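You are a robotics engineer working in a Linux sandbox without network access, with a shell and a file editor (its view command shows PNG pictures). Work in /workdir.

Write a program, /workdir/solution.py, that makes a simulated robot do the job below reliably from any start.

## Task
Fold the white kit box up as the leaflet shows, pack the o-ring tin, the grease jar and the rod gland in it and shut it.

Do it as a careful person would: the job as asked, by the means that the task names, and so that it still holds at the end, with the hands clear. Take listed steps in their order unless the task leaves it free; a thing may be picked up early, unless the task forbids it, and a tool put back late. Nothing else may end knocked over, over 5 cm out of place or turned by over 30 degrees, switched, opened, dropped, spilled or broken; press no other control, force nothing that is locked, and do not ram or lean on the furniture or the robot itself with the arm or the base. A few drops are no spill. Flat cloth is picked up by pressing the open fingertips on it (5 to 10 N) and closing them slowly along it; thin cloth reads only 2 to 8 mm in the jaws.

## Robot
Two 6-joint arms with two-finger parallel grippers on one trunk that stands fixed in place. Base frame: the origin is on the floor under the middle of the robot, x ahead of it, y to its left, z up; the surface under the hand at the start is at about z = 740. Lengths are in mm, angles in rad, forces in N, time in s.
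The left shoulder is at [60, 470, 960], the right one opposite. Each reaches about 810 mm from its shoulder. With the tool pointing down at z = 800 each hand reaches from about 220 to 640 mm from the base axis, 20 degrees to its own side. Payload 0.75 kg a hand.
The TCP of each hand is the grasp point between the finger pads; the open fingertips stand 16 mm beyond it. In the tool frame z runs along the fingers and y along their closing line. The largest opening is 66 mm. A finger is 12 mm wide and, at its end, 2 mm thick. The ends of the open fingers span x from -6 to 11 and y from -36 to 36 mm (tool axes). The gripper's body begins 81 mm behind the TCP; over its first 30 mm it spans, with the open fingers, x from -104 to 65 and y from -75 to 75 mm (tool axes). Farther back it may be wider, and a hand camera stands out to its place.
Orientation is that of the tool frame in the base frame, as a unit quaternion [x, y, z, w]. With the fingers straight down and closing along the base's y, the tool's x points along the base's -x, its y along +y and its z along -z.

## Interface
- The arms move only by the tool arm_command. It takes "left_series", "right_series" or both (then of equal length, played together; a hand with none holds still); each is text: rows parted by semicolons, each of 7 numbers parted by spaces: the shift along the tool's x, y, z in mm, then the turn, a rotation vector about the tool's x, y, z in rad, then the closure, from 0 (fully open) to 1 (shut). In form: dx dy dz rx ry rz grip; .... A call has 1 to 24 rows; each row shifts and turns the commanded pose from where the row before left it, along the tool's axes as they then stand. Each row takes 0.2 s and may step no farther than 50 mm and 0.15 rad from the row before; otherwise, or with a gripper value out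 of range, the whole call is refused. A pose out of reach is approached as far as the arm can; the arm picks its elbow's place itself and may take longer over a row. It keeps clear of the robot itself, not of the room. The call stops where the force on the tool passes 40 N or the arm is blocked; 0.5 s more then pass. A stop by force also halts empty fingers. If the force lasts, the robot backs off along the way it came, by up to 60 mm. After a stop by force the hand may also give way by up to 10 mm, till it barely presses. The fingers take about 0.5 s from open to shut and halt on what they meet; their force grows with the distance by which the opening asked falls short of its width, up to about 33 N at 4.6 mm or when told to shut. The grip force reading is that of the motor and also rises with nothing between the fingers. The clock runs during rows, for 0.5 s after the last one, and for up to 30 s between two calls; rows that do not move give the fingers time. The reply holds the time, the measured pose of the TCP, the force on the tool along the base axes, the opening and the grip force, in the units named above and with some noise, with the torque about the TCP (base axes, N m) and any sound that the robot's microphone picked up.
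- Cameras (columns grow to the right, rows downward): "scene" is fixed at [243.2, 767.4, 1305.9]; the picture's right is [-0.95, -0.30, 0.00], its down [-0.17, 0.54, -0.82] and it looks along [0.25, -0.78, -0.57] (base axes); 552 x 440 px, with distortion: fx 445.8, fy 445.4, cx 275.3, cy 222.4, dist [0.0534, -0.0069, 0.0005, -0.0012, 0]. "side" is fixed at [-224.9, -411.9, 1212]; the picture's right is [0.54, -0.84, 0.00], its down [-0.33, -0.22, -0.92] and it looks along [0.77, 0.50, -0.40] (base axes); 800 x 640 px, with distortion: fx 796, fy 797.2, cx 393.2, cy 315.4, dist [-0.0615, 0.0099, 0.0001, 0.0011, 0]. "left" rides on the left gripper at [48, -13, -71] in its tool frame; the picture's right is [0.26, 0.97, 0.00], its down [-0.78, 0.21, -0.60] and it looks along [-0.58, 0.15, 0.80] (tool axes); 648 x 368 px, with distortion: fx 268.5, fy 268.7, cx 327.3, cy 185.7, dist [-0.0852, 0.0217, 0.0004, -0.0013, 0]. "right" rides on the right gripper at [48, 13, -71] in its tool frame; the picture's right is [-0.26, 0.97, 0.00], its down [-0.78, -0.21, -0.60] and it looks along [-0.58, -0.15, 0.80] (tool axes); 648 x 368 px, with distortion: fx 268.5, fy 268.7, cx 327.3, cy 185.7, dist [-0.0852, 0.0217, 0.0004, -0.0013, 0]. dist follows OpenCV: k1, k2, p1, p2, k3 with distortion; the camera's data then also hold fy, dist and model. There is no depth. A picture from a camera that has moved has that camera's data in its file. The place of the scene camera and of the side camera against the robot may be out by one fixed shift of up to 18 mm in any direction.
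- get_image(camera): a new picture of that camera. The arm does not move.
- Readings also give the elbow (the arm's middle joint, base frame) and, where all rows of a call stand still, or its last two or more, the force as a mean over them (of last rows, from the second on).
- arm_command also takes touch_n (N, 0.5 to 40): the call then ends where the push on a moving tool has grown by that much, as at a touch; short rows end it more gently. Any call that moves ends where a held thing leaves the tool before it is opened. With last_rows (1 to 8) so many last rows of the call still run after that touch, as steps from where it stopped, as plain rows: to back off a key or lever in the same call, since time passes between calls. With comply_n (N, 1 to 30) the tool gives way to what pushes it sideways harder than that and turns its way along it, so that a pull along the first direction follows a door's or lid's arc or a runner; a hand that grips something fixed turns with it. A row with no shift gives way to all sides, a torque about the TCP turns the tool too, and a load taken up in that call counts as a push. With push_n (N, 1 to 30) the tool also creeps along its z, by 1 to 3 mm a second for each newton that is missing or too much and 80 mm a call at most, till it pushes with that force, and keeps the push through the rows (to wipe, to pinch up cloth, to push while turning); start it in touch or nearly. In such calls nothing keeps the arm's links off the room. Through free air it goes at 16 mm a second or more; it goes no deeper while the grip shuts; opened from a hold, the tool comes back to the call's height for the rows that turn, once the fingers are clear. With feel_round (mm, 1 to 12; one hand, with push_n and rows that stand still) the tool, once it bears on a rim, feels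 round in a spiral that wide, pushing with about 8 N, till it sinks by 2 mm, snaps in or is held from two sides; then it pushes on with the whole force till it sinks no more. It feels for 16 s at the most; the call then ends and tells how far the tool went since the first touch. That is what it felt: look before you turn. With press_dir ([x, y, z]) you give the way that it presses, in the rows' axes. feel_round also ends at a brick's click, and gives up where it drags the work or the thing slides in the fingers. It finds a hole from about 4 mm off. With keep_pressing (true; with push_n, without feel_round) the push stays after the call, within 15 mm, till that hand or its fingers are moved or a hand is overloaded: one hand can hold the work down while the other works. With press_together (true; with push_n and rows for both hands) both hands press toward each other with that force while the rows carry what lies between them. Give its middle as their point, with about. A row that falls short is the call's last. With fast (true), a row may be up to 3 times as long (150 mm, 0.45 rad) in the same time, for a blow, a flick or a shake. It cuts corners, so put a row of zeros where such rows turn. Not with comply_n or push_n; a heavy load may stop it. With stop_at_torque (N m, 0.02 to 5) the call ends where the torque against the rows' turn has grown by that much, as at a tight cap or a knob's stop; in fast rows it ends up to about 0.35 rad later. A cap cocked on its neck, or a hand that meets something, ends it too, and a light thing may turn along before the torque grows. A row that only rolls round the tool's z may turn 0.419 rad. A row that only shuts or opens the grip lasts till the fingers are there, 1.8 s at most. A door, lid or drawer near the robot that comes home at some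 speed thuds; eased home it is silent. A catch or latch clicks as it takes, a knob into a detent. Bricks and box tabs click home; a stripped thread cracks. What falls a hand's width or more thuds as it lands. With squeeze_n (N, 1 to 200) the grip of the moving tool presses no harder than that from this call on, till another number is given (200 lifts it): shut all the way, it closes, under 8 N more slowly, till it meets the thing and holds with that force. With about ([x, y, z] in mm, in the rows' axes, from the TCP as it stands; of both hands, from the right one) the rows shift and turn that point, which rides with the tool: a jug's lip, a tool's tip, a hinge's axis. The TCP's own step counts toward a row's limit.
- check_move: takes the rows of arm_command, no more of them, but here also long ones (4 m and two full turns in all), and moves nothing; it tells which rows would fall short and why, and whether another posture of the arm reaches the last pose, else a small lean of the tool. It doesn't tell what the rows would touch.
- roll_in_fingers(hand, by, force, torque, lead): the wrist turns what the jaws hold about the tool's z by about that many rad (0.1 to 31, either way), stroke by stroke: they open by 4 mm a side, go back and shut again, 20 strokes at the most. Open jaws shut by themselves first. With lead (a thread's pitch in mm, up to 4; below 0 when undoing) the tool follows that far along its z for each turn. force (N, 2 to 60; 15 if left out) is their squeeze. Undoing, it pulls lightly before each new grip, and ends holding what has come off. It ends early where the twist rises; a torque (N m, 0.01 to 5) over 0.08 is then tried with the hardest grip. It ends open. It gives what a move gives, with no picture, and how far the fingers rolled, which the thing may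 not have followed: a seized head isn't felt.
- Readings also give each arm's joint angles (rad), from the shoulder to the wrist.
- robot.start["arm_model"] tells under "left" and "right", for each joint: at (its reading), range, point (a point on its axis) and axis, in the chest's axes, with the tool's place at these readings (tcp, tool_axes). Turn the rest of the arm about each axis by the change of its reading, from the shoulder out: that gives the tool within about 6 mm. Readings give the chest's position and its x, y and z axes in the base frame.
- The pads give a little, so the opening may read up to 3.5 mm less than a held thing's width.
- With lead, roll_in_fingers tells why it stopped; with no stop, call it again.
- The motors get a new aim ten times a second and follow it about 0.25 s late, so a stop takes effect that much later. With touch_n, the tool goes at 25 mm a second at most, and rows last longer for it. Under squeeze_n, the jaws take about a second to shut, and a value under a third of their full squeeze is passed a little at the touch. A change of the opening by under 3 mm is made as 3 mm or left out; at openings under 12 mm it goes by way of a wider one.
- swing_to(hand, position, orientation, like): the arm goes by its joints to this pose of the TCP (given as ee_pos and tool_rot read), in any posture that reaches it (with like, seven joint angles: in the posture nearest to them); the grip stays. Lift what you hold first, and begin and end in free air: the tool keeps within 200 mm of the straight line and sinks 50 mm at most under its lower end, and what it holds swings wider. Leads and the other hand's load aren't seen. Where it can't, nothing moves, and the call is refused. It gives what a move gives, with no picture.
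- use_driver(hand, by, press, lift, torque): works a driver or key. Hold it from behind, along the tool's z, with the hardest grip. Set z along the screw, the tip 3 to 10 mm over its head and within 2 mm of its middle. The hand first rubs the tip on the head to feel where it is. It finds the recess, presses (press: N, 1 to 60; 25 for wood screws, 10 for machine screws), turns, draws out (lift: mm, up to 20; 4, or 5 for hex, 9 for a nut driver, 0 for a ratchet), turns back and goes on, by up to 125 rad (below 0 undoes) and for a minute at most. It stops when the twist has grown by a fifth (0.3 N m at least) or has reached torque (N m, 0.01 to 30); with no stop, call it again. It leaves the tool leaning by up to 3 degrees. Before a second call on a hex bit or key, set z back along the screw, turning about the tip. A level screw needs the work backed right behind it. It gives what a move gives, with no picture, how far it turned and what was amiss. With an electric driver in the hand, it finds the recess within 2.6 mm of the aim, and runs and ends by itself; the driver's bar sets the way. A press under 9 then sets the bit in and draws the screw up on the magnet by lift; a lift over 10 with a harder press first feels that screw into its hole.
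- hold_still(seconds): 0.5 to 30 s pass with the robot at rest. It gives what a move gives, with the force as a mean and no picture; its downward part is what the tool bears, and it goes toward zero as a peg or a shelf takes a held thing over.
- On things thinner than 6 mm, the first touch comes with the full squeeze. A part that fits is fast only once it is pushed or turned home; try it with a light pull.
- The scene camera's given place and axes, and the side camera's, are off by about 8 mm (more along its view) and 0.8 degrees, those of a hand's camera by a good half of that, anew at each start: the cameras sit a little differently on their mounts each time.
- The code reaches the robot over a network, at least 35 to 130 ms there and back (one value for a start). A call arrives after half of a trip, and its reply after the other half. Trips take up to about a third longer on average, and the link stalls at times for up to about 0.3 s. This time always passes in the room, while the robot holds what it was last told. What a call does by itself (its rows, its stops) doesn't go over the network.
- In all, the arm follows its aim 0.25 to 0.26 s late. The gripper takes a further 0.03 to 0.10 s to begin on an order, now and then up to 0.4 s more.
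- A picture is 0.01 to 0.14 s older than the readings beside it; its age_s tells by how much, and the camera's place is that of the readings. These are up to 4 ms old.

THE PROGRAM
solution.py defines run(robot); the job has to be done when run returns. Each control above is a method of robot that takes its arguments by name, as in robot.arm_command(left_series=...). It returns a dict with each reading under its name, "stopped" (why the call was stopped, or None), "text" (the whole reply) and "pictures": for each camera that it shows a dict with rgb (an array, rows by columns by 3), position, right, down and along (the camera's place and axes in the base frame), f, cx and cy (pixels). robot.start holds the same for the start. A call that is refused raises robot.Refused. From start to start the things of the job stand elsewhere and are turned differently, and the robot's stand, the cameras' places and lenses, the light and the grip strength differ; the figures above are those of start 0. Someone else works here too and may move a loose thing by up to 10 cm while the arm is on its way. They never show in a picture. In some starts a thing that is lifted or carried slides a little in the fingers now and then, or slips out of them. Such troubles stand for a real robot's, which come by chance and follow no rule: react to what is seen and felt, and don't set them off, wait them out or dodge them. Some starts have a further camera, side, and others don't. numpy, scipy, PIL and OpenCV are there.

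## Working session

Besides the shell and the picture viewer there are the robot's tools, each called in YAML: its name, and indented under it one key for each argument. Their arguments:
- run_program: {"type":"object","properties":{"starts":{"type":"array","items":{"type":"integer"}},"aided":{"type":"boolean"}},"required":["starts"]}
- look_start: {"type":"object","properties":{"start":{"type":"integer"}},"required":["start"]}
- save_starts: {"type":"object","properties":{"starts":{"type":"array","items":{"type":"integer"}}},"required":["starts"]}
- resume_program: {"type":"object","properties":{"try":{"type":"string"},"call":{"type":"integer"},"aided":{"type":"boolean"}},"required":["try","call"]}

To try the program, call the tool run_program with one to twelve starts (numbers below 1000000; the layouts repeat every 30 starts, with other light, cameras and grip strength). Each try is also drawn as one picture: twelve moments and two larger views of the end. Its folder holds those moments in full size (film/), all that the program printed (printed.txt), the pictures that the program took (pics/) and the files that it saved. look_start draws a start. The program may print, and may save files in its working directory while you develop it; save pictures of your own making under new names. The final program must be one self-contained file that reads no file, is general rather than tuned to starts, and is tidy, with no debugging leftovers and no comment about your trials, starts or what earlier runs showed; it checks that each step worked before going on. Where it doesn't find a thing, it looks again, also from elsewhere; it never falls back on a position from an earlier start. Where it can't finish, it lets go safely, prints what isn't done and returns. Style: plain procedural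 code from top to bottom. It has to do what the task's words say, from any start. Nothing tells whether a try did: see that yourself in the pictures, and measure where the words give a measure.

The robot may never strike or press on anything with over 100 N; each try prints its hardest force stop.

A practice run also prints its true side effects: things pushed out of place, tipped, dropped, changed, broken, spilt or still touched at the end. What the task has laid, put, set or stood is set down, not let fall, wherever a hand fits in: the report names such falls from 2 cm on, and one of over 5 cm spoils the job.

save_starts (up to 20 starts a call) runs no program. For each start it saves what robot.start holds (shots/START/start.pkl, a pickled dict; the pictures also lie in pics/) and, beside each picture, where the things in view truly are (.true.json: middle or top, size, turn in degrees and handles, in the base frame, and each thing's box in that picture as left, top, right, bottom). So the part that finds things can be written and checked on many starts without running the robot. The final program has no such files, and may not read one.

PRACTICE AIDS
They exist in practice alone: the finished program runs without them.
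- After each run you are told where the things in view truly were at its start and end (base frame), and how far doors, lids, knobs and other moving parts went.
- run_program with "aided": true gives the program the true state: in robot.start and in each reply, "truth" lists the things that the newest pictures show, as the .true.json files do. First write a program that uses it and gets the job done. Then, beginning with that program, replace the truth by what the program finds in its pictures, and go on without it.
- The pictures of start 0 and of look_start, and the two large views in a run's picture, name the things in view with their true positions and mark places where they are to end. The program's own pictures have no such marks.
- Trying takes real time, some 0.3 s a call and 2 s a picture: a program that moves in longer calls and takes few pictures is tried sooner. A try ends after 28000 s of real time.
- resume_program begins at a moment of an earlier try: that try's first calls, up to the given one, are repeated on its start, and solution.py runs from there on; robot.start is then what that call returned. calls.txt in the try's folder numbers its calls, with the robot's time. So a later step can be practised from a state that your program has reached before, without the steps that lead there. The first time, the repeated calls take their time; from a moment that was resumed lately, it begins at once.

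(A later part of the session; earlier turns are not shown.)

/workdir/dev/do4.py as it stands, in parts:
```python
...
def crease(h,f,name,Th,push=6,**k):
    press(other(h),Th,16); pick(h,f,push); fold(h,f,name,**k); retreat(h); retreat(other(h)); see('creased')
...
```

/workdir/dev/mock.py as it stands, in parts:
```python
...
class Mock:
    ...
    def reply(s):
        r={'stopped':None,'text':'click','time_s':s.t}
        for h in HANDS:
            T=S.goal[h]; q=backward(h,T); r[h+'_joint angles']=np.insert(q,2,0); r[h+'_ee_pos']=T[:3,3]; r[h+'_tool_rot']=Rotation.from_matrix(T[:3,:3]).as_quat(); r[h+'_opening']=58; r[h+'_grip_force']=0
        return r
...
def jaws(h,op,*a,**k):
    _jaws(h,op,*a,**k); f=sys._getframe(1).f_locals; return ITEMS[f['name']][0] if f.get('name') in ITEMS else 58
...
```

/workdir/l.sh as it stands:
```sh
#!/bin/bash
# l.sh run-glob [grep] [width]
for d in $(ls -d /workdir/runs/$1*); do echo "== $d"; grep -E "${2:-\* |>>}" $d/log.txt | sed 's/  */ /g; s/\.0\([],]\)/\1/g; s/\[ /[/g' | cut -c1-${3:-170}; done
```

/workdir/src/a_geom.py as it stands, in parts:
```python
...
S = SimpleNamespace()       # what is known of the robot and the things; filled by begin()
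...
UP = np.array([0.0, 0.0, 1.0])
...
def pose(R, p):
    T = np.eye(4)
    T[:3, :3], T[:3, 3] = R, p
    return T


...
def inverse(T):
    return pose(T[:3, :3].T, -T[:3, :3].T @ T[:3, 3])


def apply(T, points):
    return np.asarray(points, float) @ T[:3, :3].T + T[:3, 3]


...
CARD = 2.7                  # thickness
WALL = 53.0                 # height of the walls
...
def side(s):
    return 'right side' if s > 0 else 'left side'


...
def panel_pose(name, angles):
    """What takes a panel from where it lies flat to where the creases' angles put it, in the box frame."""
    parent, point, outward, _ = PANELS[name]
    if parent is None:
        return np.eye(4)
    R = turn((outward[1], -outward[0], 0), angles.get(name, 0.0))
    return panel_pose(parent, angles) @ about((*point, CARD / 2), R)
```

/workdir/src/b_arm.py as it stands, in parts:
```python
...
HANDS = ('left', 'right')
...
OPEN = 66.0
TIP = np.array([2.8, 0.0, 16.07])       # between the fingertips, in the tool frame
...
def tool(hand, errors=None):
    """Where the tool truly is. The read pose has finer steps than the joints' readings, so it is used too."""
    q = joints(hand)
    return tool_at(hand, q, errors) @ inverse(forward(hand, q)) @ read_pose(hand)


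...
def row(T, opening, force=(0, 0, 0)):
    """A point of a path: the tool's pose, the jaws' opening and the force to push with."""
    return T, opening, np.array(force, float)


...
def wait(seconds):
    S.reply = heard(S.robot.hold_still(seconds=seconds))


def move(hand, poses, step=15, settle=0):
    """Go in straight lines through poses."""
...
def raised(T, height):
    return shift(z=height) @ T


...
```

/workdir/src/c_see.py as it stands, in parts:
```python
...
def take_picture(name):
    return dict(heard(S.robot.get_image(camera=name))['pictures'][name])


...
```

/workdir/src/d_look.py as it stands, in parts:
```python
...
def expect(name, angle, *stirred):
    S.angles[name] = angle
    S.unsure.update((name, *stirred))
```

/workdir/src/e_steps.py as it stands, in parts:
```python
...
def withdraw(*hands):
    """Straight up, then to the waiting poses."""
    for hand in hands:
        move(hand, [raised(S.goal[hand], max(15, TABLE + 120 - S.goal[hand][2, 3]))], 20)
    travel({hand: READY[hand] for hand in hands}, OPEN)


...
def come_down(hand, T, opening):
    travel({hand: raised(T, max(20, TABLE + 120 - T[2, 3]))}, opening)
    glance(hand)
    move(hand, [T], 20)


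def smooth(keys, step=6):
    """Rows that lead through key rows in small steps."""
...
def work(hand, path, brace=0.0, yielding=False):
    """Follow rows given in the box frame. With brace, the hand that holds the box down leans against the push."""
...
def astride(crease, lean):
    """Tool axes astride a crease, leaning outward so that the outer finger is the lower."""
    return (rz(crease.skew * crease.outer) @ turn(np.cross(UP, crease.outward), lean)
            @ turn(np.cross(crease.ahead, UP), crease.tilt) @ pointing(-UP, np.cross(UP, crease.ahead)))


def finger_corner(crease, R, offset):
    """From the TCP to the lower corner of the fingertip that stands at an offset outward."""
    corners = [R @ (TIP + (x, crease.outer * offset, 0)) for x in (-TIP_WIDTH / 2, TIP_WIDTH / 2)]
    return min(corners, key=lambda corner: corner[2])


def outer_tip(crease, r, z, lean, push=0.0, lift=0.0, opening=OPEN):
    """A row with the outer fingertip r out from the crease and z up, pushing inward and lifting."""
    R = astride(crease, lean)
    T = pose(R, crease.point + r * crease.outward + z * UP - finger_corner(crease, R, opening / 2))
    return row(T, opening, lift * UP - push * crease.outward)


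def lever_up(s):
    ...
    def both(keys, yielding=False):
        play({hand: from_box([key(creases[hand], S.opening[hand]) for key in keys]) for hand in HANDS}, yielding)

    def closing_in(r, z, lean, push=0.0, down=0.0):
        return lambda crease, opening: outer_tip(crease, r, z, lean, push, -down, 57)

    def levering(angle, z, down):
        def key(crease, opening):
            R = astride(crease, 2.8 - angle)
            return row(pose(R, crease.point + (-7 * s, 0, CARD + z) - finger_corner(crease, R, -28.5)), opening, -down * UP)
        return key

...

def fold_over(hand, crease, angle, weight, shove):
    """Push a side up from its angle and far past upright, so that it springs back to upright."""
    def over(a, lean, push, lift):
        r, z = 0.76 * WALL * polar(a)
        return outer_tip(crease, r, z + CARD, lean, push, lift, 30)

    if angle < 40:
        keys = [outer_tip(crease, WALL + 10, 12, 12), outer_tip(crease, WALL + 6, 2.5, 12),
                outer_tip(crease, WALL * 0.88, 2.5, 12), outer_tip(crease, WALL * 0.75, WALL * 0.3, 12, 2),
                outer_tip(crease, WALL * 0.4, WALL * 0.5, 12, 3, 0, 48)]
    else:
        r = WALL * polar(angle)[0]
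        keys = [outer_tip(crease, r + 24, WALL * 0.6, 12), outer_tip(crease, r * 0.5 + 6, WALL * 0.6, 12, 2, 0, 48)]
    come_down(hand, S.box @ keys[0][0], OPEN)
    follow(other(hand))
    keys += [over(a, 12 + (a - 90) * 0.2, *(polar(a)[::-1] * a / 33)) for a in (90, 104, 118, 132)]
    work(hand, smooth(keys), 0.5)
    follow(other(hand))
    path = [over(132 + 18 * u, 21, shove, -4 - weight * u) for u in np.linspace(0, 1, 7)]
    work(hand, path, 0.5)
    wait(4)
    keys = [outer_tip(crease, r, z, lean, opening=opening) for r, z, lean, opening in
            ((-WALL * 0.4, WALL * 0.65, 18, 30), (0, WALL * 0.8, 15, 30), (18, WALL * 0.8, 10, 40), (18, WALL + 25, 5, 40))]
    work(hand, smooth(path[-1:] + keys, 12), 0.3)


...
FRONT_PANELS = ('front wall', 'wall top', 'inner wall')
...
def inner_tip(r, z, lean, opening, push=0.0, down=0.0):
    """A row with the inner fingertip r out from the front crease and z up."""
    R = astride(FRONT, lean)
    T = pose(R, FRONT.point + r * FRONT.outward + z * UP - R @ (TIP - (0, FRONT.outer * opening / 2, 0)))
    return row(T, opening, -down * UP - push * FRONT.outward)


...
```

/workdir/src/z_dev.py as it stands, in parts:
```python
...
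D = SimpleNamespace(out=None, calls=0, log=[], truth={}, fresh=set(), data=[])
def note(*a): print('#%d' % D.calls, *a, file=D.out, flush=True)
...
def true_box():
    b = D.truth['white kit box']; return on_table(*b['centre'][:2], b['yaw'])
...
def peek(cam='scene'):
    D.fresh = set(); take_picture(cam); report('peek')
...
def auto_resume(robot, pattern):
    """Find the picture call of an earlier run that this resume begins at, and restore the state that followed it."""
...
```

```bash
cd /workdir && cat src/c_see.py src/d_look.py src/y_truth.py src/z_dev.py src/x.py; cat b.sh ll.sh
```

```text
# ---------------------------------------------------------------- cameras

def camera_pose(picture):
    """The camera's pose as given with its picture."""
    U, _, V = np.linalg.svd(np.column_stack([picture['right'], picture['down'], picture['along']]))
    return pose(U @ V, picture['position'])


def project(picture, camera, points):
    """Pixels of points, for a camera at a pose in the points' frame."""
    P = apply(inverse(camera), points)
    depth = np.maximum(P[..., 2], 1e-3)
    x, y = P[..., 0] / depth, P[..., 1] / depth
    k1, k2, p1, p2, k3 = picture['dist']
    r = np.minimum(x * x + y * y, 3)
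    k = 1 + k1 * r + k2 * r ** 2 + k3 * r ** 3
    return np.stack([picture['f'] * (x * k + 2 * p1 * x * y + p2 * (r + 2 * x * x)) + picture['cx'],
                     picture['fy'] * (y * k + 2 * p2 * x * y + p1 * (r + 2 * y * y)) + picture['cy']], -1)


def sample(image, pixels, outside=np.nan):
    return map_coordinates(image, [pixels[..., 1], pixels[..., 0]], order=1, cval=outside)


def edge_normals(picture, camera, points, along, outward):
    """Pixels of points on edges, and the edges' outward normals in the picture."""
    u = project(picture, camera, points)
    t = project(picture, camera, points + 0.3 * along) - u
    n = t[:, ::-1] * (1, -1) / (np.linalg.norm(t, axis=1, keepdims=True) + 1e-12)
    return u, n * np.sign(((project(picture, camera, points + 0.3 * outward) - u) * n).sum(1))[:, None]


def robust_fit(residuals, x, steps, prior, scale, rounds):
    """Gauss-Newton from x with a prior (an inverse covariance) about zero; gives x, what the data say of it,
    and the residuals."""
    for _ in range(rounds):
        r = residuals(x)
        J = np.array([(residuals(x + d) - r) / d.sum() for d in np.diag(steps)]).T
        w = 1 / (1 + (r / (2 * scale)) ** 2) / scale ** 2
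        information = J.T @ (J * w[:, None])
        x = x - np.linalg.solve(information + prior, J.T @ (w * r) + prior @ x)
    return x, information, residuals(x)


NUDGE_STEPS = [1e-4] * 3 + [0.01] * 3


def nominal_mount(hand):
    s = 1 if hand == 'left' else -1
    return pose(rz(90 - s * 14.85) @ rx(-36.65), (48, -13 * s, -71))


def fit_mount(hand, picture):
    """The hand camera's pose in the tool frame, from the outlines of the open fingers; and how well they fit."""
    y = OPEN / 2
    edges = [((0, y, 16.07), (5.6, y, 16.07), (0, 0, 1)), ((-2.8, y + 0.2, 14.07), (-16.3, y + 3.9, -23.9), (-1, 0, 0)),
             ((8.3, y + 3.36, 13.07), (13.4, y + 14, -11.9), (1, 1, 0))]
    edges = np.r_[edges, np.array(edges) * (1, -1, 1)]
    points, along, outward = np.array([(a + (b - a) * u, unit(b - a), n) for a, b, n in edges
                                       for u in np.linspace(0, 1, 10)]).transpose(1, 0, 2)
    grey = cv2.GaussianBlur(picture['rgb'].astype(np.float32).mean(2), (0, 0), 0.6)
    mount, x = nominal_mount(hand), np.zeros(6)
    for reach in (30, 22, 15, 8, 4, 2, 2):
        u, n = edge_normals(picture, mount @ nudge(x), points, along, outward)
        offsets = np.arange(-reach - 2, reach + 2.01, 0.25)
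        profile = sample(grey, u[:, None] + n[:, None] * offsets[:, None], 0)
        rise = np.where(profile[:, :-16] > 75, 0, profile[:, 12:-4] - profile[:, 4:-12])
        found, seen = u + n * offsets[8:-8][rise.argmax(1)][:, None], rise.max(1) > 25
        x, _, r = robust_fit(lambda x: ((project(picture, mount @ nudge(x), points) - found) * n).sum(1)[seen],
                             x, NUDGE_STEPS, np.diag([200.0] * 3 + [0.28] * 3) ** 2, reach / 5, 3)
    return mount @ nudge(x), np.sum(abs(r) < 0.8) / len(points)


def finger_mask(picture, mount, opening):
    """The pixels that a hand's own fingers cover."""
    tip = [(-2.1, 0, 16), (7.7, 0, 16), (7.7, 2, 16), (-2.1, 2, 16), (-22, 5, -40), (19, 5, -40), (19, 26, -40),
           (-22, 26, -40)]
    root = [(x, y, z) for x in (-26, 21) for y, z in ((5, -40), (28, -40), (28, -62), (4, -62))]
    mask = np.zeros(picture['rgb'].shape[:2], np.uint8)
    for part in (tip, root):
        for s in (1, -1):
            corners = (np.array(part) + (0, opening / 2, 0)) * (1, s, 1)
            points = np.array([a + (b - a) * u for a in corners for b in corners for u in (0, 0.25, 0.5)])
            pixels = np.clip(project(picture, mount, points), -3000, 3000).astype(np.int32)
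            cv2.fillConvexPoly(mask, cv2.convexHull(pixels), 1)
    return cv2.dilate(mask, np.ones((5, 5))) > 0


def take_picture(name):
    return dict(heard(S.robot.get_image(camera=name))['pictures'][name])


# ---------------------------------------------------------------- calibrating the arms on the flat blank

RIM, SLIT, CREASE = range(3)
BLANK_RIM = [[(0, -198.4), (35, -198.4)], [(38, -201.4), (68, -201.4)], [(71, -198.4), (91.4, -198.4), (94.1, -143)],
             [(99.5, -143), (138.5, -143), (148, -123), (147.7, -83.3)], [(149.5, -83.3), (149.5, 83.3)],
             [(147.3, 83.3), (147, 123.5), (137.3, 143), (104, 143)],
             [(104.7, 150.2), (115.6, 159.9), (123.6, 171), (130.9, 184.5), (136, 195.7), (135.3, 276.7), (91.5, 293.9)],
             [(85.6, 303), (74.7, 344.8), (0, 344.8)]]
BLANK_SLITS = [[(38, -79.7), (68, -79.7)], [(99, -88), (99, -136)], [(97.7, 88), (97.7, 136)]]
BLANK_CREASES = [[(96.2, -75), (96.2, 75)], [(0, 86.4), (90, 86.4)], [(103, 83.2), (143, 83.2)],
                 [(103, -82.6), (143, -82.6)], [(0, 139.4), (85, 139.4)], [(91, 152), (91, 288)], [(0, 300.2), (80, 300.2)]]


def blank_marks():
    """Points on the lines of the flat blank, with each line's direction, outward normal and kind."""
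    marks = []
    for kind, chains in enumerate((BLANK_RIM, BLANK_SLITS, BLANK_CREASES)):
        for a, b in (pair for chain in chains for pair in zip(np.array(chain), np.array(chain[1:]))):
            length, t = np.linalg.norm(b - a), unit(b - a)
            n = max(1, int((length - 3) / 5))
            for u in (np.arange(n) - (n - 1) / 2) * 5 + length / 2:
                marks += [(*((a + t * u) * (s, 1)), CARD, t[1] * s, -t[0], 0, kind) for s in (1, -1)]
    marks = np.array(marks)
    return marks[:, :3], np.cross(UP, marks[:, 3:6]), marks[:, 3:6], marks[:, 6].astype(int)


def find_marks(picture, light, camera, marks, reach):
    """Search across each mark of the blank for its line in the picture: where, the normal, and whether found."""
    points, along, outward, kind = marks
    u, n = edge_normals(picture, camera, points, along, outward)
    offsets = np.arange(-reach - 5, reach + 5.01, 0.5)
    pixels = u[:, None] + n[:, None] * offsets[:, None]
    profile = np.mean([sample(light, pixels + (n[:, ::-1] * (k, -k))[:, None]) for k in (-1.5, 0, 1.5)], 0)

    def at(*steps):
        return np.mean([profile[:, 10 + k:len(offsets) - 10 + k] for k in steps], 0)

    beside = np.minimum(at(-10), at(10))
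    rim = np.where(at(-6) > 0.72, at(-2) - at(2), 0) / 0.13
    slit = np.where(beside > 0.72, beside - at(-2, 0, 2), 0) / 0.13
    groove = at(-3, -1, 1, 3)
    crease = np.where((groove > 0.65) & (abs(at(-10) - at(10)) < 0.06), at(-10, -9, 9, 10) - groove, 0) / 0.03
    score = np.nan_to_num(np.choose(kind[:, None], [rim, slit, crease])) * np.isfinite(at(-10, 0, 10))
    offsets, each = offsets[10:-10], np.arange(len(points))
    best = (score * (1 - 0.3 * (offsets / reach) ** 2)).argmax(1)
    seen = (score[each, best] > 1) & (best > 0) & (best < len(offsets) - 1) & (apply(inverse(camera), points)[:, 2] > 20)
    best = np.clip(best, 1, len(offsets) - 2)
    best = np.clip(best - 1 + np.argmax([score[each, best + k] for k in (-1, 0, 1)], 0), 1, len(offsets) - 2)
    a, b, c = (score[each, best + k] for k in (-1, 0, 1))
    offset = offsets[best] + 0.5 * np.clip((a - c) / (2 * (a - 2 * b + c) - 1e-9), -0.5, 0.5)
    return u + n * offset[:, None], n, seen & (a > 0) & (c > 0)


def fit_blank(picture, light, camera, prior, reaches):
    """The camera's pose over the flat blank, what the picture says of it, and how many marks fit."""
    marks, x = blank_marks(), np.zeros(6)
    for reach in reaches:
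        found, n, seen = find_marks(picture, light, camera @ nudge(x), marks, reach)
        seen &= (marks[3] != CREASE) | (reach <= 8)
        points, found, n = marks[0][seen], found[seen], (n * np.where(marks[3] == CREASE, 0.5, 1)[:, None])[seen]
        x, information, r = robust_fit(lambda x: ((project(picture, camera @ nudge(x), points) - found) * n).sum(1),
                                       x, NUDGE_STEPS, prior, max(0.6, reach / 3), 2)
    return camera @ nudge(x), information, np.sum(abs(r) < 1)


def box_state():
    return np.array([np.arctan2(S.box[1, 0], S.box[0, 0]), S.box[0, 3], S.box[1, 3]])


def box_at(state):
    return on_table(state[1], state[2], np.degrees(state[0]))


def learn_from_blank(hand):
    """One Kalman step on the arms' errors and the blank's place, from a picture of the flat blank."""
    picture = take_picture(hand)
    blue = cv2.GaussianBlur(picture['rgb'][..., 2].astype(np.float32), (0, 0), 0.7)
    light = np.where(finger_mask(picture, S.mount[hand], S.reply[hand + '_opening']), np.nan, blue / np.percentile(blue, 92))

    def camera(x):
        return inverse(box_at(x[24:])) @ tool(hand, x[:24]) @ S.mount[hand]

    x = np.r_[S.errors, box_state()]
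    expected = camera(x)
    J = np.array([between(expected, camera(x + d)) / 1e-4 for d in np.eye(len(x)) * 1e-4]).T
    noise = np.diag([0.002] * 3 + [0.5] * 3) ** 2
    spread = J @ S.doubt @ J.T + noise
    prior, wide = np.linalg.inv(spread), spread[0, 0] + spread[1, 1] > 0.025 ** 2
    starts = [np.zeros(6)] + [s * np.linalg.cholesky(spread)[:, k] for k in range(3 * wide) for s in (1.3, -1.3)]
    reaches = (30, 20, 12, 8, 4, 3) if wide else (12, 8, 4, 3)
    fits = [fit_blank(picture, light, expected @ nudge(d), prior, reaches) for d in starts]
    seen, information, count = max(fits, key=lambda fit: fit[2])
    surprise = between(expected, seen)
    if not wide:
        surprise = np.linalg.solve(information + prior * 1e-3, (information + prior) @ surprise)
    spread = spread + 2 * np.linalg.inv(information + prior * 1e-3)
    misfit = surprise @ np.linalg.solve(spread, surprise)
    note('calib', hand, count, surprise * (57.3, 57.3, 57.3, 1, 1, 1), 'chi %.1f' % misfit)
    if count < 40 or misfit > 60:
        return False
    aim = joints_for(hand, S.goal[hand])
    gain = S.doubt @ J.T @ np.linalg.inv(spread)
    x = x + gain @ surprise
    S.errors, S.box, S.doubt = x[:24], box_at(x[24:]), S.doubt - gain @ J @ S.doubt
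    S.goal[hand] = tool_at(hand, aim)
    return True


# Views of the blank for calibration: a place over it (box frame), then the tool's swing, tilt and roll.
COARSE_VIEWS = [((-60, 0, 220), 0, 0, 0), ((-40, -40, 120), 0, 10, 45), ((0, 0, 130), 0, 30, -45)]
FINE_VIEWS = [((-40, -40, 120), 0, 10, 45), ((0, 0, 110), 0, 40, 110), ((-20, 0, 150), 0, 10, 0), ((0, 30, 110), 0, 35, -110),
              ((-110, 0, 110), 40, 30, 0), ((-90, 100, 130), -20, -10, -30)]


def calibrate(views):
    S.doubt[24:], S.doubt[:, 24:] = 0, 0
    S.doubt[24:, 24:] = np.diag(box_doubt()) ** 2
    for hand, s in (('left', 1), ('right', -1)):
        for (x, y, z), swing, tilt, roll in views:
            point = apply(S.box, (x, y * s if y > 50 else y, z))
            point[0] = np.clip(point[0], 300, 480)
            R = leaning(heading(hand, point) + s * swing, tilt, s * roll)
            while stretch(hand, pose(R, point)) > 560:
                point += 5 * unit((SHOULDER[hand] - point) * (1, 1, 0))
            travel({hand: pose(R, point)}, OPEN)
            learn_from_blank(hand)
        withdraw(hand)
        learn_from_blank(hand)


def expect(name, angle, *stirred):
    S.angles[name] = angle
    S.unsure.update((name, *stirred))


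def box_doubt(): return [.005, .4, .4]
def snapshots(cams):
    for c in cams:
        if c in HANDS or c in D.cams: take_picture(c)
def look():
    D.fresh = set(); snapshots(('left', 'right', 'scene')); S.box = true_box()
    for n in PANELS:
        if n in D.fresh and n != 'floor': S.angles[n] = D.truth[n]['now']
    S.unsure = set(); report('look')
def glance(hand):
    take_picture(hand); off = between(S.box, true_box())
    if np.linalg.norm(off[3:]) > 12: report('moved'); raise Failed('the box has been moved')
def items_from_truth():
    for n in ITEMS: S.items[n] = np.array([*D.truth[n]['centre'][:2], D.truth[n]['foot_top_z'][0]])
def find_items():
    travel({'right': pose(leaning(20, -8, 10), (360, -240, 1030))}, OPEN); snapshots(('right',)); travel({'right': READY['right']}); snapshots(('right',)); items_from_truth(); report('items')
def find_item_below(name): take_picture('right'); items_from_truth(); report('below')
def bare_table(name, point): return float(point[1] > -290 and point[0] > 330 and point[0] < 575)
def survey():
    D.cams = list(S.robot.start['pictures'])
    for h in HANDS: S.mount[h], q = fit_mount(h, S.robot.start['pictures'][h]); note('mount', h, q)
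    travel(READY); snapshots(('left', 'right', 'scene', 'side')); S.box = true_box(); report('start')
    calibrate(COARSE_VIEWS); look()


# ================================================================ development hooks (not in the final program)
import os, pickle, time, traceback
np.set_printoptions(precision=1, suppress=True, linewidth=220)
D = SimpleNamespace(out=None, calls=0, log=[], truth={}, fresh=set(), data=[])
def note(*a): print('#%d' % D.calls, *a, file=D.out, flush=True)
def short(n): return ''.join(w[0] for w in n.split())
def take_truth(r):
    for t in r.get('truth') or []:
        n = t['name'].replace('white kit box ', ''); D.truth[n] = t; D.fresh.add(n)
    now = {t['name'].replace('white kit box ', ''): t for t in r.get('truth') or []}
    for s in (1, -1):
        for e in (1, -1):
            if side(s) not in now and ear(s, e) in now and 'white kit box' in now:
                p = apply(inverse(true_box()), now[ear(s, e)]['pivot']); a = np.array(now[ear(s, e)]['axis']) @ true_box()[:3, :3]
                a = a * np.sign(a[0] * (p[0] - s * SIDE_X) + a[2] * (p[2] - 1.35))
                D.truth[side(s)] = dict(now=float(np.degrees(np.arctan2(a[2], s * a[0])))); D.fresh.add(side(s))
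def true_box():
    b = D.truth['white kit box']; return on_table(*b['centre'][:2], b['yaw'])
def state(): return {k: v for k, v in vars(S).items() if k not in ('robot', 'reply')}
class Spy:
    def __init__(s, robot): s.r = robot; s.start = robot.start; s.Refused = robot.Refused
    def arm_command(s, **k):
        r = s.r.arm_command(**k); D.calls += 1
        D.data.append({a: v for a, v in r.items() if a not in ('pictures', 'truth', 'text')})
        extra = [l for l in r['text'].split('\n') if not l.startswith(('left_', 'right_', 'time_s', 'chest', 'left joints', 'right joints', 'truth', 'stops so far'))]
        if extra: note('>>', extra)
        return r
    def hold_still(s, **k): D.calls += 1; return s.r.hold_still(**k)
    def get_image(s, camera):
        r = s.r.get_image(camera=camera); D.calls += 1; take_truth(r); p = dict(r['pictures'][camera])
        p['rgb'] = cv2.imencode('.png', p['rgb'])[1]
        D.log.append(dict(call=D.calls, tag=[f.name for f in traceback.extract_stack()[-6:-1]], cam=camera, pic=p, truth=r.get('truth'), S=pickle.dumps(state()),
                          reply={k: v for k, v in S.reply.items() if k not in ('pictures', 'truth', 'arm_model')}))
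        return r
_play = play
def play(paths, yielding=False):
    who = [f.name for f in traceback.extract_stack()[-4:-1] if f.name not in ('work', 'until', '<lambda>')]
    try: _play(paths, yielding)
    finally:
        for h in paths:
            T, G, B = tool(h), S.goal[h], S.box if S.box is not None else np.eye(4)
            note('   ', '/'.join(who), h[0], 't=%.0f' % S.reply['time_s'], 'at', apply(inverse(B), T[:3, 3]), 'err', B[:3, :3].T @ (T[:3, 3] - G[:3, 3]), 'F', S.reply[h + '_wrist_force'], 'op', S.reply[h + '_opening'], 'd %d' % stretch(h, G))
def checkpoint(name):
    name += '2' * os.path.exists(name + '.pkl'); pickle.dump((state(), D.truth, D.calls), open(name + '.pkl', 'wb')); note('* saved', name)
def restore(path):
    st, D.truth, D.calls = pickle.load(open(path, 'rb')); vars(S).update(st)
def report(tag=''):
    b = D.truth.get('white kit box')
    if b: note('* truth', tag, b['centre'], b['yaw'], b['tilt'], ' '.join('%s=%.0f' % (short(n), D.truth[n]['now']) for n in PANELS if n in D.fresh and abs(D.truth[n].get('now', 0)) > 1.5),
               ' '.join('%s(%.0f,%.0f,%.0f|%s)' % (n[0], *D.truth[n]['centre'], D.truth[n].get('tilt')) for n in ITEMS if n in D.fresh))
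    D.fresh = set()
_print = print
def print(*a, **k):
    _print(*a, **k)
    if 'file' not in k: note('* print', *a)
def wrap(main):
    def run(robot):
        D.out = open('log.txt', 'w'); take_truth(robot.start); t0 = time.time()
        try: main(Spy(robot))
        except BaseException: note('* crash', traceback.format_exc()); raise
        finally:
            note('* end', 'sim %.0f real %.0f' % (S.reply['time_s'], time.time() - t0), time.ctime(t0))
            pickle.dump(D.log, open('log.pkl', 'wb')); pickle.dump(D.data, open('data.pkl', 'wb'))
    return run
def restore_at(run, call):
    L = [e for e in pickle.load(open('/workdir/runs/%s/log.pkl' % run, 'rb')) if e['call'] <= call]
    assert L[-1]['call'] == call
    vars(S).update(pickle.loads(L[-1]['S'])); D.calls = call; D.cams = ['scene']
    for e in L[-3:]: take_truth(e)

SQ = 11
def peek(cam='scene'):
    D.fresh = set(); take_picture(cam); report('peek')
def resume_from(run, call):
    restore_at(run, call); S.box = true_box()
    for e in pickle.load(open('/workdir/runs/%s/log.pkl' % run, 'rb')):
        if call - 3 < e['call'] <= call: take_truth(e)
    for n in PANELS:
        if n in D.fresh and n != 'floor': S.angles[n] = D.truth[n]['now']
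def auto_resume(robot, pattern):
    """Find the picture call of an earlier run that this resume begins at, and restore the state that followed it."""
    import glob
    S.robot, S.reply = robot, robot.start; best = []
    for f in glob.glob('/workdir/runs/%s/log.pkl' % pattern):
        for e in pickle.load(open(f, 'rb')):
            r = e['reply']; dt = robot.start['time_s'] - r['time_s']
            if -1 < dt < 40: best.append((sum(np.linalg.norm(np.subtract(r[h + '_ee_pos'], robot.start[h + '_ee_pos'])) for h in HANDS) + dt / 10 - e['call'] * 1e-6, f.split('/')[-2], e['call']))
    _, run, call = min(best); note('* from', run, call, _)
    resume_from(run, call); S.reply = robot.start

def lever_test(s, press, sq, lean0, push, top):
    creases = {hand: hinge((s * SIDE_X, e * 74), (s, 0), (0, -e), 23 - e, 4) for hand, e in zip(HANDS, (1, -1))}
    def both(keys, yielding=False):
        play({hand: from_box([key(creases[hand], S.opening[hand]) for key in keys]) for hand in HANDS}, yielding)
    def closing_in(r, z, lean, push=0.0, down=0.0):
        return lambda crease, opening: outer_tip(crease, r, z, lean, push, -down, 57)
    def levering(angle, z, down, push=push):
        def key(crease, opening):
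            R = astride(crease, lean0 - angle)
            return row(pose(R, crease.point + (-7 * s, 0, CARD + z) - finger_corner(crease, R, -28.5)), opening, -down * UP - push * crease.outward)
        return key
    def st(tag, pics=True):
        out = ''
        if pics: take_picture('left')
        B = true_box() if pics else S.box
        for h in HANDS:
            T = inverse(B) @ tool(h); w = S.reply[h + '_opening']
            P = np.array([min([apply(T, TIP + (x, u * w / 2, 0)) for x in (-4.9, 4.9)], key=lambda p: p[2]) for u in (1, -1)]); P = P[np.argsort(P[:, 0] * s)]
            out += ' [%.1f %.1f|%.1f %.1f] w%.1f g%.0f F%.0f' % (P[0, 0] * s - SIDE_X, P[0, 2], P[1, 0] * s - SIDE_X, P[1, 2], w, S.reply[h + '_grip_force'], np.linalg.norm(S.reply[h + '_wrist_force']))
        note('* st', tag, out, D.truth[side(s)]['now'] if pics else '')
    note('* test', press, sq, lean0, push)
    for hand in HANDS:
        come_down(hand, S.box @ outer_tip(creases[hand], WALL + 6, 12, 6.5, opening=57)[0], 57)
    both([closing_in(WALL + 6, z, 6.5, 0, down) for z, down in ((7, 0), (3, 0), (0, 1), (0, 2))]
         + [closing_in(WALL + r, 0, 6.5, 2, 2) for r in (3, 0, -2, -3, -3)]
         + [closing_in(WALL - 3, 0, lean, 2, down) for lean, down in ((4.5, 2), (lean0, 4), (lean0, 8), (lean0, press), (lean0, press))])
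    for hand in HANDS:
        jaws(hand, 34, 1, squeeze_n=sq)
    st('pinch')
    both([levering(angle, 0, press) for angle in (1, 3)], True); st(3)
    both([levering(angle, 0, press) for angle in np.linspace(6, 13, 3)], True); st(13)
    if top > 13:
        both([levering(angle, 0, press) for angle in np.linspace(16, top, 6)], True); st(top); wait(2); st('held')
    S.opening.update({hand: S.reply[hand + '_opening'] + 1 for hand in HANDS})
    both([levering(top, z, down, 0) for z, down in ((0, 6), (0, 0), (5, 0), (12, 0))], True)
    for hand in HANDS:
        jaws(hand, OPEN, 1, squeeze_n=200)
    withdraw(*HANDS); look()
def run(robot):
    auto_resume(robot, '069_start*')
    for a in ((13, 7, 2.5, 0), (18, 11, 2.5, 0), (18, 8, 2.5, 0), (18, 8, 2.5, 3), (13, 5, 2.5, 3), (13, 11, 2.5, 5)):
        lever_test(-1, *a, 13)
#!/bin/bash
cd /workdir; cat src/a_geom.py src/b_arm.py src/c_see.py src/d_look.py src/e_steps.py src/z_dev.py "$@" > solution.py; echo "run = wrap(run)" >> solution.py; python3 -m py_compile solution.py
#!/bin/bash
/workdir/l.sh "$1" "${2:-.}" ${3:-170} | sed 's/ o(.*//; s/ [rl]s=\(89\|90\)//g; s/ [rl][fb]e=\(89\|90\)//g; s/shut_lid\///; s/ op \(65.9\|65.7\)//'
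```

```bash
cd /workdir && ls runs | tail -5 && grep -v "come_down\|withdraw" runs/071*/log.txt | tail -32 | cut -c1-220; echo; sed -n '/#47[0-9] /,$p' runs/069_start5/log.txt | grep -v "withdraw" | head -70 | cut -c1-200
```

```text
069_start4
069_start5
069_start8
070_start8
071_start8
#215     run/lever_test/both r t=362 at [-119.   -74.4   20.3] err [-1.2  1.  -0.4] F [-9.0, -5.0, 17.7] op 52.2 d 450
#216 * st 3  [-0.4 2.6|52.9 2.8] w53.6 g2 F21 [0.7 2.5|52.8 2.6] w52.2 g11 F20 2.1
#217     run/lever_test/both l t=364 at [-117.    71.4   24.8] err [-2.7 -3.3 -0.6] F [-13.1, 3.5, 16.7] op 53.3 d 412
#217     run/lever_test/both r t=364 at [-115.4  -74.5   25. ] err [-1.1  0.8 -0.5] F [-10.9, -7.0, 18.8] op 51.5 d 473
#218 * st 13  [-1.0 2.7|51.2 11.7] w53.3 g5 F22 [1.0 2.9|51.5 12.0] w51.5 g6 F23 11.8
#219 >> ['stopped in row 1 (right hand): the force on the tool passed its limit at 40 N (the readings are from after the stop); the commanded pose is now the measured one']
#219     run/lever_test/both l t=365 at [-117.5   70.3   26.4] err [0. 0. 0.] F [7.0, -5.6, -0.4] op 60.1 d 412
#219     run/lever_test/both r t=365 at [-116.6  -74.1   26.2] err [0. 0. 0.] F [2.4, 1.6, 0.1] op 58.0 d 474
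#219 * crash Traceback (most recent call last):
  File "solution.py", line 1467, in run
    try: main(Spy(robot))
         ~~~~^^^^^^^^^^^^
  File "solution.py", line 1565, in run
    lever_test(-1, *a, 13)
    ~~~~~~~~~~^^^^^^^^^^^^
  File "solution.py", line 1558, in lever_test
    both([levering(top, z, down, 0) for z, down in ((0, 6), (0, 0), (5, 0), (12, 0))], True)
    ~~~~^^^^^^^^^^^^^^^^^^^^^^^^^^^^^^^^^^^^^^^^^^^^^^^^^^^^^^^^^^^^^^^^^^^^^^^^^^^^^^^^^^^^
  File "solution.py", line 1527, in both
    play({hand: from_box([key(creases[hand], S.opening[hand]) for key in keys]) for hand in HANDS}, yielding)
    ~~~~^^^^^^^^^^^^^^^^^^^^^^^^^^^^^^^^^^^^^^^^^^^^^^^^^^^^^^^^^^^^^^^^^^^^^^^^^^^^^^^^^^^^^^^^^^^^^^^^^^^^^
  File "solution.py", line 1446, in play
    try: _play(paths, yielding)
         ~~~~~^^^^^^^^^^^^^^^^^
  File "solution.py", line 332, in play
    if not send({hand: rows[i:i + 24] for hand, rows in series.items()}, yielding):
           ~~~~^^^^^^^^^^^^^^^^^^^^^^^^^^^^^^^^^^^^^^^^^^^^^^^^^^^^^^^^^^^^^^^^^^^
  File "solution.py", line 295, in send
    raise Failed(reason)
<run_path>.Failed: stopped in row 1 (right hand): the force on the tool passed its limit at 40 N (the readings are from after the stop); the commanded pose is now the measured one

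#219 * end sim 365 real 97 Sun Dec 27 11:22:48 2026

#471 * seat True 8.4 14.1 0
#472 * seat True 8.7 7.1 0
#473 * seat True 8.7 7.6 0
#474 * seat True 9.0 3.4 0
#476     roll_inner_wall/catch_tabs/move r t=794 at [ -1.2 -83.7 107.2] err [-0.6  1.5  0.9] F [-0.5, -2.0, -7.3] op 26.0 d 508
#477     catch_tabs/seat_tabs/travel r t=797 at [  0.7 -79.3 101.9] err [ 0.7 -0.9 -0.9] F [-12.6, -18.2, 0.0] op 0.0 d 537
#478     catch_tabs/seat_tabs r t=799 at [  0.6 -79.7  73.8] err [ 0.6 -1.3  1. ] F [-2.1, -5.2, 11.8] op 0.0 d 533
#479     catch_tabs/seat_tabs r t=800 at [  0.7 -79.7  73.7] err [ 0.7 -1.3  0.9] F [-1.8, -4.6, 17.1] op 0.0 d 533
#479 * pressed 9 0
#480     catch_tabs/seat_tabs r t=801 at [  0.8 -79.7  73.6] err [ 0.8 -1.3  0.8] F [-5.5, -7.9, 20.9] op 0.0 d 533
#480 * pressed 13 0
#481     catch_tabs/seat_tabs r t=802 at [  0.8 -79.8  73.6] err [ 0.8 -1.4  0.8] F [-10.7, -13.3, 22.9] op 0.0 d 533
#481 * pressed 16 0
#482     catch_tabs/seat_tabs r t=803 at [  0.9 -79.8  73.5] err [ 0.9 -1.4  0.7] F [3.7, 5.1, 29.7] op 0.0 d 533
#482 * pressed 19 0
#483     catch_tabs/seat_tabs r t=804 at [  1.  -79.8  73.4] err [ 1.  -1.4  0.6] F [-5.3, -9.5, 31.2] op 0.0 d 533
#483 * pressed 22 0
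#488 * truth look [358.0, 48.0, 742.0] 2.0 0 fw=90 wt=70 iw=106 rs=91 rfe=90 ls=90 lbe=90 lfe=90 o(334,-261,751|0) g(455,-266,752|0) r(534,-320,751|0)
#489     straddle_front_wall/come_down/travel r t=813 at [ -0.6 -63.6 118.5] err [ 0.  -1.  -1.5] F [-9.3, -18.6, -0.4] op 66.0 d 530
#491     straddle_front_wall/come_down/move r t=814 at [ -0.4 -64.1  82.1] err [ 0.2 -1.5 -1.2] F [3.4, 4.9, 4.8] op 66.0 d 525
#492     fold_front_wall/straddle_front_wall/move r t=816 at [ -0.3 -63.8  20.9] err [ 0.3 -1.2 -0.4] F [1.4, 3.8, 4.7] op 66.0 d 522
#493     fold_front_wall/straddle_front_wall r t=818 at [ -0.6 -79.2  21.8] err [0.  0.4 0.5] F [9.3, 18.3, -6.4] op 34.1 d 507
#496 * seat True 8.4 14.8 0
#497 * seat True 8.7 7.9 0
#498 * seat True 8.7 8.0 0
#499 * seat True 9.0 4.6 0
#501     straddle_front_wall/catch_tabs/move r t=833 at [ -0.4 -80.6 106.7] err [0.2 0.8 0.4] F [-1.7, -3.2, -7.6] op 26.0 d 514
#502     catch_tabs/seat_tabs/travel r t=837 at [ -0.2 -78.7 101.3] err [-0.2 -0.3 -1.5] F [-13.8, -18.7, 0.5] op 0.0 d 540
#503     catch_tabs/seat_tabs r t=838 at [  0.3 -78.6  74.2] err [ 0.3 -0.2  1.4] F [0.0, 0.5, 13.5] op 0.0 d 536
#504     catch_tabs/seat_tabs r t=840 at [  0.4 -78.4  74.2] err [0.4 0.  1.4] F [0.7, 1.8, 21.9] op 0.0 d 536
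#504 * pressed 9 0
#505     catch_tabs/seat_tabs r t=840 at [  0.4 -78.6  74.1] err [ 0.4 -0.2  1.3] F [0.1, 0.3, 24.5] op 0.0 d 536
#505 * pressed 13 0
#506     catch_tabs/seat_tabs r t=841 at [  0.5 -78.6  74. ] err [ 0.5 -0.2  1.2] F [4.6, 5.8, 28.5] op 0.0 d 536
#506 * pressed 16 0
#507     catch_tabs/seat_tabs r t=842 at [  0.5 -78.7  74. ] err [ 0.5 -0.3  1.2] F [-5.2, -8.1, 27.6] op 0.0 d 536
#507 * pressed 19 0
#508     catch_tabs/seat_tabs r t=843 at [  0.6 -78.7  74. ] err [ 0.6 -0.3  1.2] F [8.3, 13.3, 36.1] op 0.0 d 536
#508 * pressed 22 0
#513 * truth look [358.0, 48.0, 742.0] 2.0 0 fw=90 wt=70 iw=108 rs=91 rfe=90 ls=88 lbe=89 lfe=90 o(334,-261,751|0) g(455,-266,752|0) r(534,-320,751|0)
#514     straddle_front_wall/come_down/travel r t=852 at [  0.4 -64.4 118.9] err [ 1.  -1.8 -1.1] F [-9.0, -17.9, -0.3] op 65.7 d 530
#516     straddle_front_wall/come_down/move r t=853 at [ -0.7 -63.   83.4] err [-0.1 -0.4  0. ] F [2.3, 5.2, 5.2] op 65.7 d 525
#517     fold_front_wall/straddle_front_wall/move r t=855 at [ -1.3 -63.5  20.7] err [-0.7 -0.9 -0.6] F [-0.1, 0.9, 6.7] op 65.7 d 522
#518     fold_front_wall/straddle_front_wall r t=858 at [ -0.1 -78.3  21.5] err [0.5 1.3 0.2] F [9.5, 18.7, -7.2] op 33.8 d 507
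#521 * seat True 8.4 14.3 0
#522 * seat True 8.7 7.4 0
#523 * seat True 8.7 7.7 0
#524 * seat True 9.0 4.5 0
#526     straddle_front_wall/catch_tabs/move r t=873 at [ -1.6 -82.8 106.4] err [-1.   0.   0.1] F [0.6, 0.9, -7.7] op 25.1 d 514
#527 >> ['stopped in row 14 (right hand): the arm was blocked; the commanded pose is now the measured one']
#527     catch_tabs/seat_tabs/travel r t=876 at [ 19.2 -83.8 107.6] err [0. 0. 0.] F [8.1, 10.8, 1.1] op 15.2 d 539
#527 * print rolling the front wall: stopped in row 14 (right hand): the arm was blocked; the commanded pose is now the measured one; trying again
#528     fold_tray/let_go r t=878 at [ 20.1 -84.7 105.1] err [ 1.  -0.9 -2.5] F [10.9, 11.4, 0.0] op 14.6 d 539
#530     let_go/move r t=880 at [  9.8 -84.2 157.6] err [-5.6  0.2 -4.9] F [-1.6, -2.9, -8.4] op 28.8 d 548
#535 * truth look [335.0, 7.0, 809.0] 70.0 31 fw=53 wt=52 iw=65 bw=-6 rs=91 rbe=89 rfe=90 ls=88 lbe=89 lfe=88 o(334,-261,751|0) g(455,-266,752|0) r(534,-320,751|0)
#537     hold_down/come_down/travel l t=893 at [  2.2  45.4 116.2] err [-0.6 -2.6 -3.8] F [-2.8, 11.9, 2.7] op 0.0 d 438
#538     hold_down/come_down/move l t=893 at [  2.2  45.4 116.2] err [-0.6 -2.6 -3.8] F [-2.8, 11.9, 2.7] op 0.0 d 438
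#538 * print rolling the front wall: a pose is out of reach; trying again
#539     fold_tray/let_go l t=894 at [  2.6  44.2 113.7] err [ 0.3 -1.2 -2.5] F [-6.3, 12.7, 2.3] op 0.0 d 440
#540     let_go/move l t=895 at [  3.1  72.3 161.6] err [ 1.1 -0.4 -2.3] F [4.6, -13.9, -4.2] op 0.0 d 434
#546 * truth look [335.0, 7.0, 809.0] 71.0 31 fw=53 wt=52 iw=65 bw=-6 rs=91 rbe=89 rfe=90 ls=88 lbe=89 lfe=88 o(334,-261,751|0) g(455,-266,752|0) r(534,-320,751|0)
#548     hold_down/come_down/travel l t=912 at [  3.4  46.5 118. ] err [ 0.6 -1.5 -2. ] F [-4.3, 12.6, 1.8] op 0.0 d 440
#549     hold_down/come_down/move l t=912 at [  3.4  46.5 118. ] err [ 0.6 -1.5 -2. ] F [-4.3, 12.6, 1.8] op 0.0 d 440
#549 * print rolling the front wall: a pose is out of reach; trying again
#550     fold_tray/let_go l t=914 at [  2.2  45.3 117.8] err [-1.2 -1.2 -0.3] F [-0.5, -4.5, 4.8] op 0.0 d 440
#551     let_go/move l t=915 at [  5.1  73.4 164.6] err [ 1.7 -0.5 -1.1] F [4.7, -13.3, -3.8] op 0.0 d 435
#557 * truth look [335.0, 8.0, 809.0] 71.0 31 fw=53 wt=52 iw=65 bw=-6 rs=91 rbe=89 rfe=90 ls=88 lbe=89 lfe=88 o(334,-261,751|0) g(455,-266,752|0) r(534,-320,751|0)
#559     hold_down/come_down/travel l t=932 at [  3.5  48.6 118.8] err [ 0.7  0.5 -1.2] F [-3.2, 11.8, 2.9] op 0.0 d 439
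#560     hold_down/come_down/move l t=932 at [  3.5  48.6 118.8] err [ 0.7  0.5 -1.2] F [-3.2, 11.8, 2.9] op 0.0 d 439
#560 * print rolling the front wall: a pose is out of reach; trying again
```

```bash
cd /workdir && python3 - <<'E'
import re
s=open('src/e_steps.py').read()
old=s[s.index("    def levering(angle, z, down):"):s.index("def fold_over(")]
new='''    def levering(angle, z, effort):
        def key(crease, opening):
            R = astride(crease, 2.5 - angle)
            T = pose(R, crease.point + (-7 * s, 0, CARD + z) - finger_corner(crease, R, -28.5))
            return row(T, opening, -effort * (14 * UP + 3 * crease.outward))
        return key

    for hand in HANDS:
        come_down(hand, S.box @ outer_tip(creases[hand], WALL + 6, 12, 6.5, opening=57)[0], 57)
    both([closing_in(WALL + 6, z, 6.5, 0, down) for z, down in ((7, 0), (3, 0), (0, 1), (0, 2))]
         + [closing_in(WALL + r, 0, 6.5, 2, 2) for r in (3, 0, -2, -3, -3)]
         + [closing_in(WALL - 3, 0, lean, 2, down) for lean, down in ((4.5, 2), (2.5, 4), (2.5, 8), (2.5, 14), (2.5, 14))])
    note('* down')
    for hand in HANDS:
        jaws(hand, 34, 1, squeeze_n=6)
    note('* pinched', [S.reply[hand + '_opening'] for hand in HANDS])
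    expect(side(s), 12)
    for angles in (np.linspace(1, 21, 7), np.linspace(24, 34, 4)):
        both([levering(angle, 0, 1) for angle in angles], True)
        peek()
    wait(2)
    both([levering(34, 0, effort) for effort in (0.8, 0.6, 0.4)], True)
    S.opening.update({hand: S.reply[hand + '_opening'] + 1 for hand in HANDS})
    note('* lever', S.opening)
    both([levering(34, z, 0) for z in (0, 5, 12)], True)
    for hand in HANDS:
        jaws(hand, OPEN, 1, squeeze_n=200)
    withdraw(*HANDS)


'''
s=s.replace(old,new)
open('src/e_steps.py','w').write(s)
E
cat > src/x.py <<'E'

def tabs(tag):
    D.fresh = set(); take_picture('scene')
    if not all(n in D.fresh for n in FRONT_PANELS): take_picture('left')
    a = {n: D.truth[n]['now'] for n in FRONT_PANELS}
    T = inverse(true_box()) @ tool('right')
    note('* tabs', tag, list(a.values()), 'tab', apply(panel_pose('inner wall', a), (0, -201.4, 1.35))[1:], 'op', S.reply['right_opening'], S.reply['right_grip_force'], 'tip', apply(T, TIP), 'F', S.reply['right_wrist_force'], S.clicks, all(n in D.fresh for n in FRONT_PANELS))
def run(robot):
    auto_resume(robot, '069_start5')
    tabs('start')
    keys = [inner_tip(-57, 5, 0, OPEN), inner_tip(-24, 5, 0, 34)]
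    come_down('right', raised(S.box @ keys[0][0], 62), OPEN)
    move('right', [S.box @ keys[0][0]], 8)
    work('right', smooth(keys, 2), yielding=True)
    tabs('round')
    for sq in (2, 3, 5, 8, 14, 200, 14, 8, 5, 3, 2, 1):
        jaws('right', 0, 6, squeeze_n=sq); tabs(sq)
    jaws('right', 40, squeeze_n=200); tabs('open')
E
./b.sh src/y_truth.py src/x.py; grep -n "^48[5-9]" runs/069_start5/calls.txt
```

```text
485:485 808.7 s arm_command
486:486 808.7 s get_image
487:487 808.8 s get_image
488:488 808.8 s get_image
489:489 812.6 s arm_command
```

resume_program:
  try: "069_start5"
  call: 488
  aided: true

```text
start 5: the program ran to its end; ended at 844 s after 33 calls; force stops 0; side effects: none; picture: runs/072_start5/film.png
truly, at the start (base frame, mm): white kit box middle [413.0, 46.0, 741.0], turned -23.0 degrees; o-ring tin middle [331.0, -240.0, 751.0], turned 60.0 degrees; white kit box inside top [413.0, 48.0, 743.0], turned -23.0 degrees; grease jar middle [575.0, -118.0, 752.0], turned -82.0 degrees; rod gland middle [534.0, -320.0, 751.0], turned -17.0 degrees; white kit box left side middle [300.0, 95.0, 741.0], turned to 0.0 degrees (shut 90.0, open 0.0); white kit box front wall middle [368.0, -58.0, 741.0], turned to -0.0 degrees (shut 90.0, open 0.0); white kit box left front ear middle [255.0, -8.0, 741.0], turned to -0.0 degrees (shut 90.0, open 0.0); white kit box back wall middle [458.0, 150.0, 741.0], turned to -0.0 degrees (shut 90.0, open 0.0); white kit box left back ear middle [344.0, 198.0, 741.0], turned to 0.0 degrees (shut 90.0, open 0.0); white kit box wall top middle [356.0, -85.0, 741.0], turned to -0.0 degrees (shut 90.0, open 0.0); white kit box inner wall middle [344.0, -112.0, 741.0], turned to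 -0.0 degrees (shut 90.0, open 0.0); white kit box right side middle [526.0, -3.0, 741.0], turned to 0.0 degrees (shut 90.0, open 0.0); white kit box right front ear middle [481.0, -106.0, 741.0], turned to -0.0 degrees (shut 90.0, open 0.0); white kit box right back ear middle [570.0, 101.0, 741.0], turned to 0.0 degrees (shut 90.0, open 0.0); white kit box lid middle [500.0, 249.0, 741.0], turned to 0.0 degrees (shut 90.0, open 0.0)
truly, at the end (base frame, mm): white kit box middle [358.0, 48.0, 742.0], turned 2.0 degrees; o-ring tin middle [334.0, -261.0, 751.0], turned 87.0 degrees; white kit box inside top [358.0, 50.0, 743.0], turned 2.0 degrees; grease jar middle [455.0, -266.0, 752.0], turned -53.0 degrees; rod gland middle [534.0, -320.0, 751.0], turned -17.0 degrees; white kit box inner wall middle [361.0, -32.0, 770.0], turned to 103.5 degrees (shut 90.0, open 0.0); white kit box front wall middle [361.0, -39.0, 768.0], turned to 89.7 degrees (shut 90.0, open 0.0); white kit box wall top middle [361.0, -35.0, 795.0], turned to 75.5 degrees (shut 90.0, open 0.0); white kit box right front ear middle [428.0, -33.0, 767.0], turned to 89.6 degrees (shut 90.0, open 0.0); white kit box left front ear middle [294.0, -38.0, 768.0], turned to 89.6 degrees (shut 90.0, open 0.0); white kit box right side middle [454.0, 52.0, 768.0], turned to 91.3 degrees (shut 90.0, open 0.0); white kit box left side middle [262.0, 45.0, 768.0], turned to 89.9 degrees (shut 90.0, open 0.0); white kit box right back ear middle [422.0, 134.0, 767.0], turned to 89.1 degrees (shut 90.0, open 0.0); white kit box left back ear middle [288.0, 129.0, 768.0], turned to 89.4 degrees (shut 90.0, open 0.0); white kit box back wall middle [354.0, 161.0, 742.0], turned to -0.1 degrees (shut 90.0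, open 0.0); white kit box lid middle [350.0, 269.0, 741.0], turned to 0.1 degrees (shut 90.0, open 0.0)
truly, parts that move: white kit box left side turns from 90 (shut) to 0 (open) degrees: 0 at the start, 0 to 155.1 on the way, 89.9 at the end; white kit box front wall turns from 90 (shut) to 0 (open) degrees: -0 at the start, -8.6 to 90.7 on the way, 89.7 at the end; white kit box left front ear turns from 90 (shut) to 0 (open) degrees: -0 at the start, -57.6 to 157 on the way, 89.6 at the end; white kit box back wall turns from 90 (shut) to 0 (open) degrees: -0 at the start, -3 to 2.3 on the way, -0.1 at the end; white kit box left back ear turns from 90 (shut) to 0 (open) degrees: 0 at the start, -57.6 to 156.4 on the way, 89.4 at the end; white kit box wall top turns from 90 (shut) to 0 (open) degrees: -0 at the start, -0.3 to 96.8 on the way, 75.5 at the end; white kit box inner wall turns from 90 (shut) to 0 (open) degrees: -0 at the start, -0 to 109.9 on the way, 103.5 at the end; white kit box right side turns from 90 (shut) to 0 (open) degrees: 0 at the start, 0 to 159.2 on the way, 91.3 at the end
```

```bash
cd /workdir && ./ll.sh 072_start5 '\* tabs|>>' 200
```

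```text
== /workdir/runs/072_start5
#489 * tabs start [89.6, 70.2, 106.5] tab [-76.9 1.7] op 66.0 0.0 tip [-84.1 -254.6 250. ] F [9, 10.5, 3.5] 0 True
#495 * tabs round [89.7, 69.9, 106.8] tab [-77. 1.8] op 34.1 0.0 tip [-0.6 -76.8 5.4] F [10.6, 19.2, -6.8] 0 True
#497 * tabs 2 [89.8, 74.2, 106.1] tab [-80.2 1.2] op 8.7 14.5 tip [1.6 -82.5 5.8] F [8.2, 16.2, -0.9] 0 True
#499 * tabs 3 [89.8, 74.2, 106.1] tab [-80.2 1.2] op 8.7 14.1 tip [1.5 -82.7 6. ] F [7.6, 15, -0.1] 0 True
#501 * tabs 5 [89.8, 74.2, 106.1] tab [-80.2 1.2] op 8.7 14.5 tip [1.5 -82.9 6.2] F [7.4, 12.6, 0.8] 0 True
#503 * tabs 8 [89.8, 74.2, 106.1] tab [-80.2 1.2] op 8.7 13.8 tip [1.3 -83.1 6.3] F [6.7, 12.5, 0] 0 True
#505 * tabs 14 [89.8, 74.2, 106.1] tab [-80.2 1.2] op 8.7 14.0 tip [1.2 -83.1 6.6] F [5.9, 12, 0.2] 0 True
#507 * tabs 200 [89.8, 74.2, 106.1] tab [-80.2 1.2] op 8.7 14.1 tip [1.1 -83.1 6.8] F [6.5, 10.2, -0.3] 0 True
#509 * tabs 14 [89.8, 74.2, 106.1] tab [-80.2 1.2] op 8.7 13.8 tip [1.1 -83. 7. ] F [5.1, 8.9, -0.1] 0 True
#511 * tabs 8 [89.8, 74.5, 105.7] tab [-80.1 1.1] op 8.7 14.0 tip [1.2 -82.8 7.3] F [-3.2, -7.3, -0.3] 0 True
#513 * tabs 5 [89.8, 74.5, 105.7] tab [-80.1 1.1] op 8.7 13.8 tip [1.3 -83.1 7.9] F [-2.5, -4.8, -0.1] 0 True
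#515 * tabs 3 [89.8, 74.5, 105.7] tab [-80.1 1.1] op 8.7 13.8 tip [0.9 -82.7 8.8] F [-1.2, -3.5, -4.4] 0 True
#517 * tabs 2 [89.8, 74.5, 105.7] tab [-80.1 1.1] op 8.7 13.8 tip [1.1 -83.3 9.3] F [-1.9, -1.8, -3.8] 0 True
#519 * tabs 1 [89.8, 74.5, 105.7] tab [-80.1 1.1] op 8.7 14.7 tip [1.1 -83. 9.6] F [-0.8, -0.5, -3.5] 0 True
#521 * tabs open [89.7, 75.5, 103.5] tab [-79. 1.] op 39.7 0.1 tip [1.8 -80.9 10. ] F [1.7, 2, -3.5] 0 True
```

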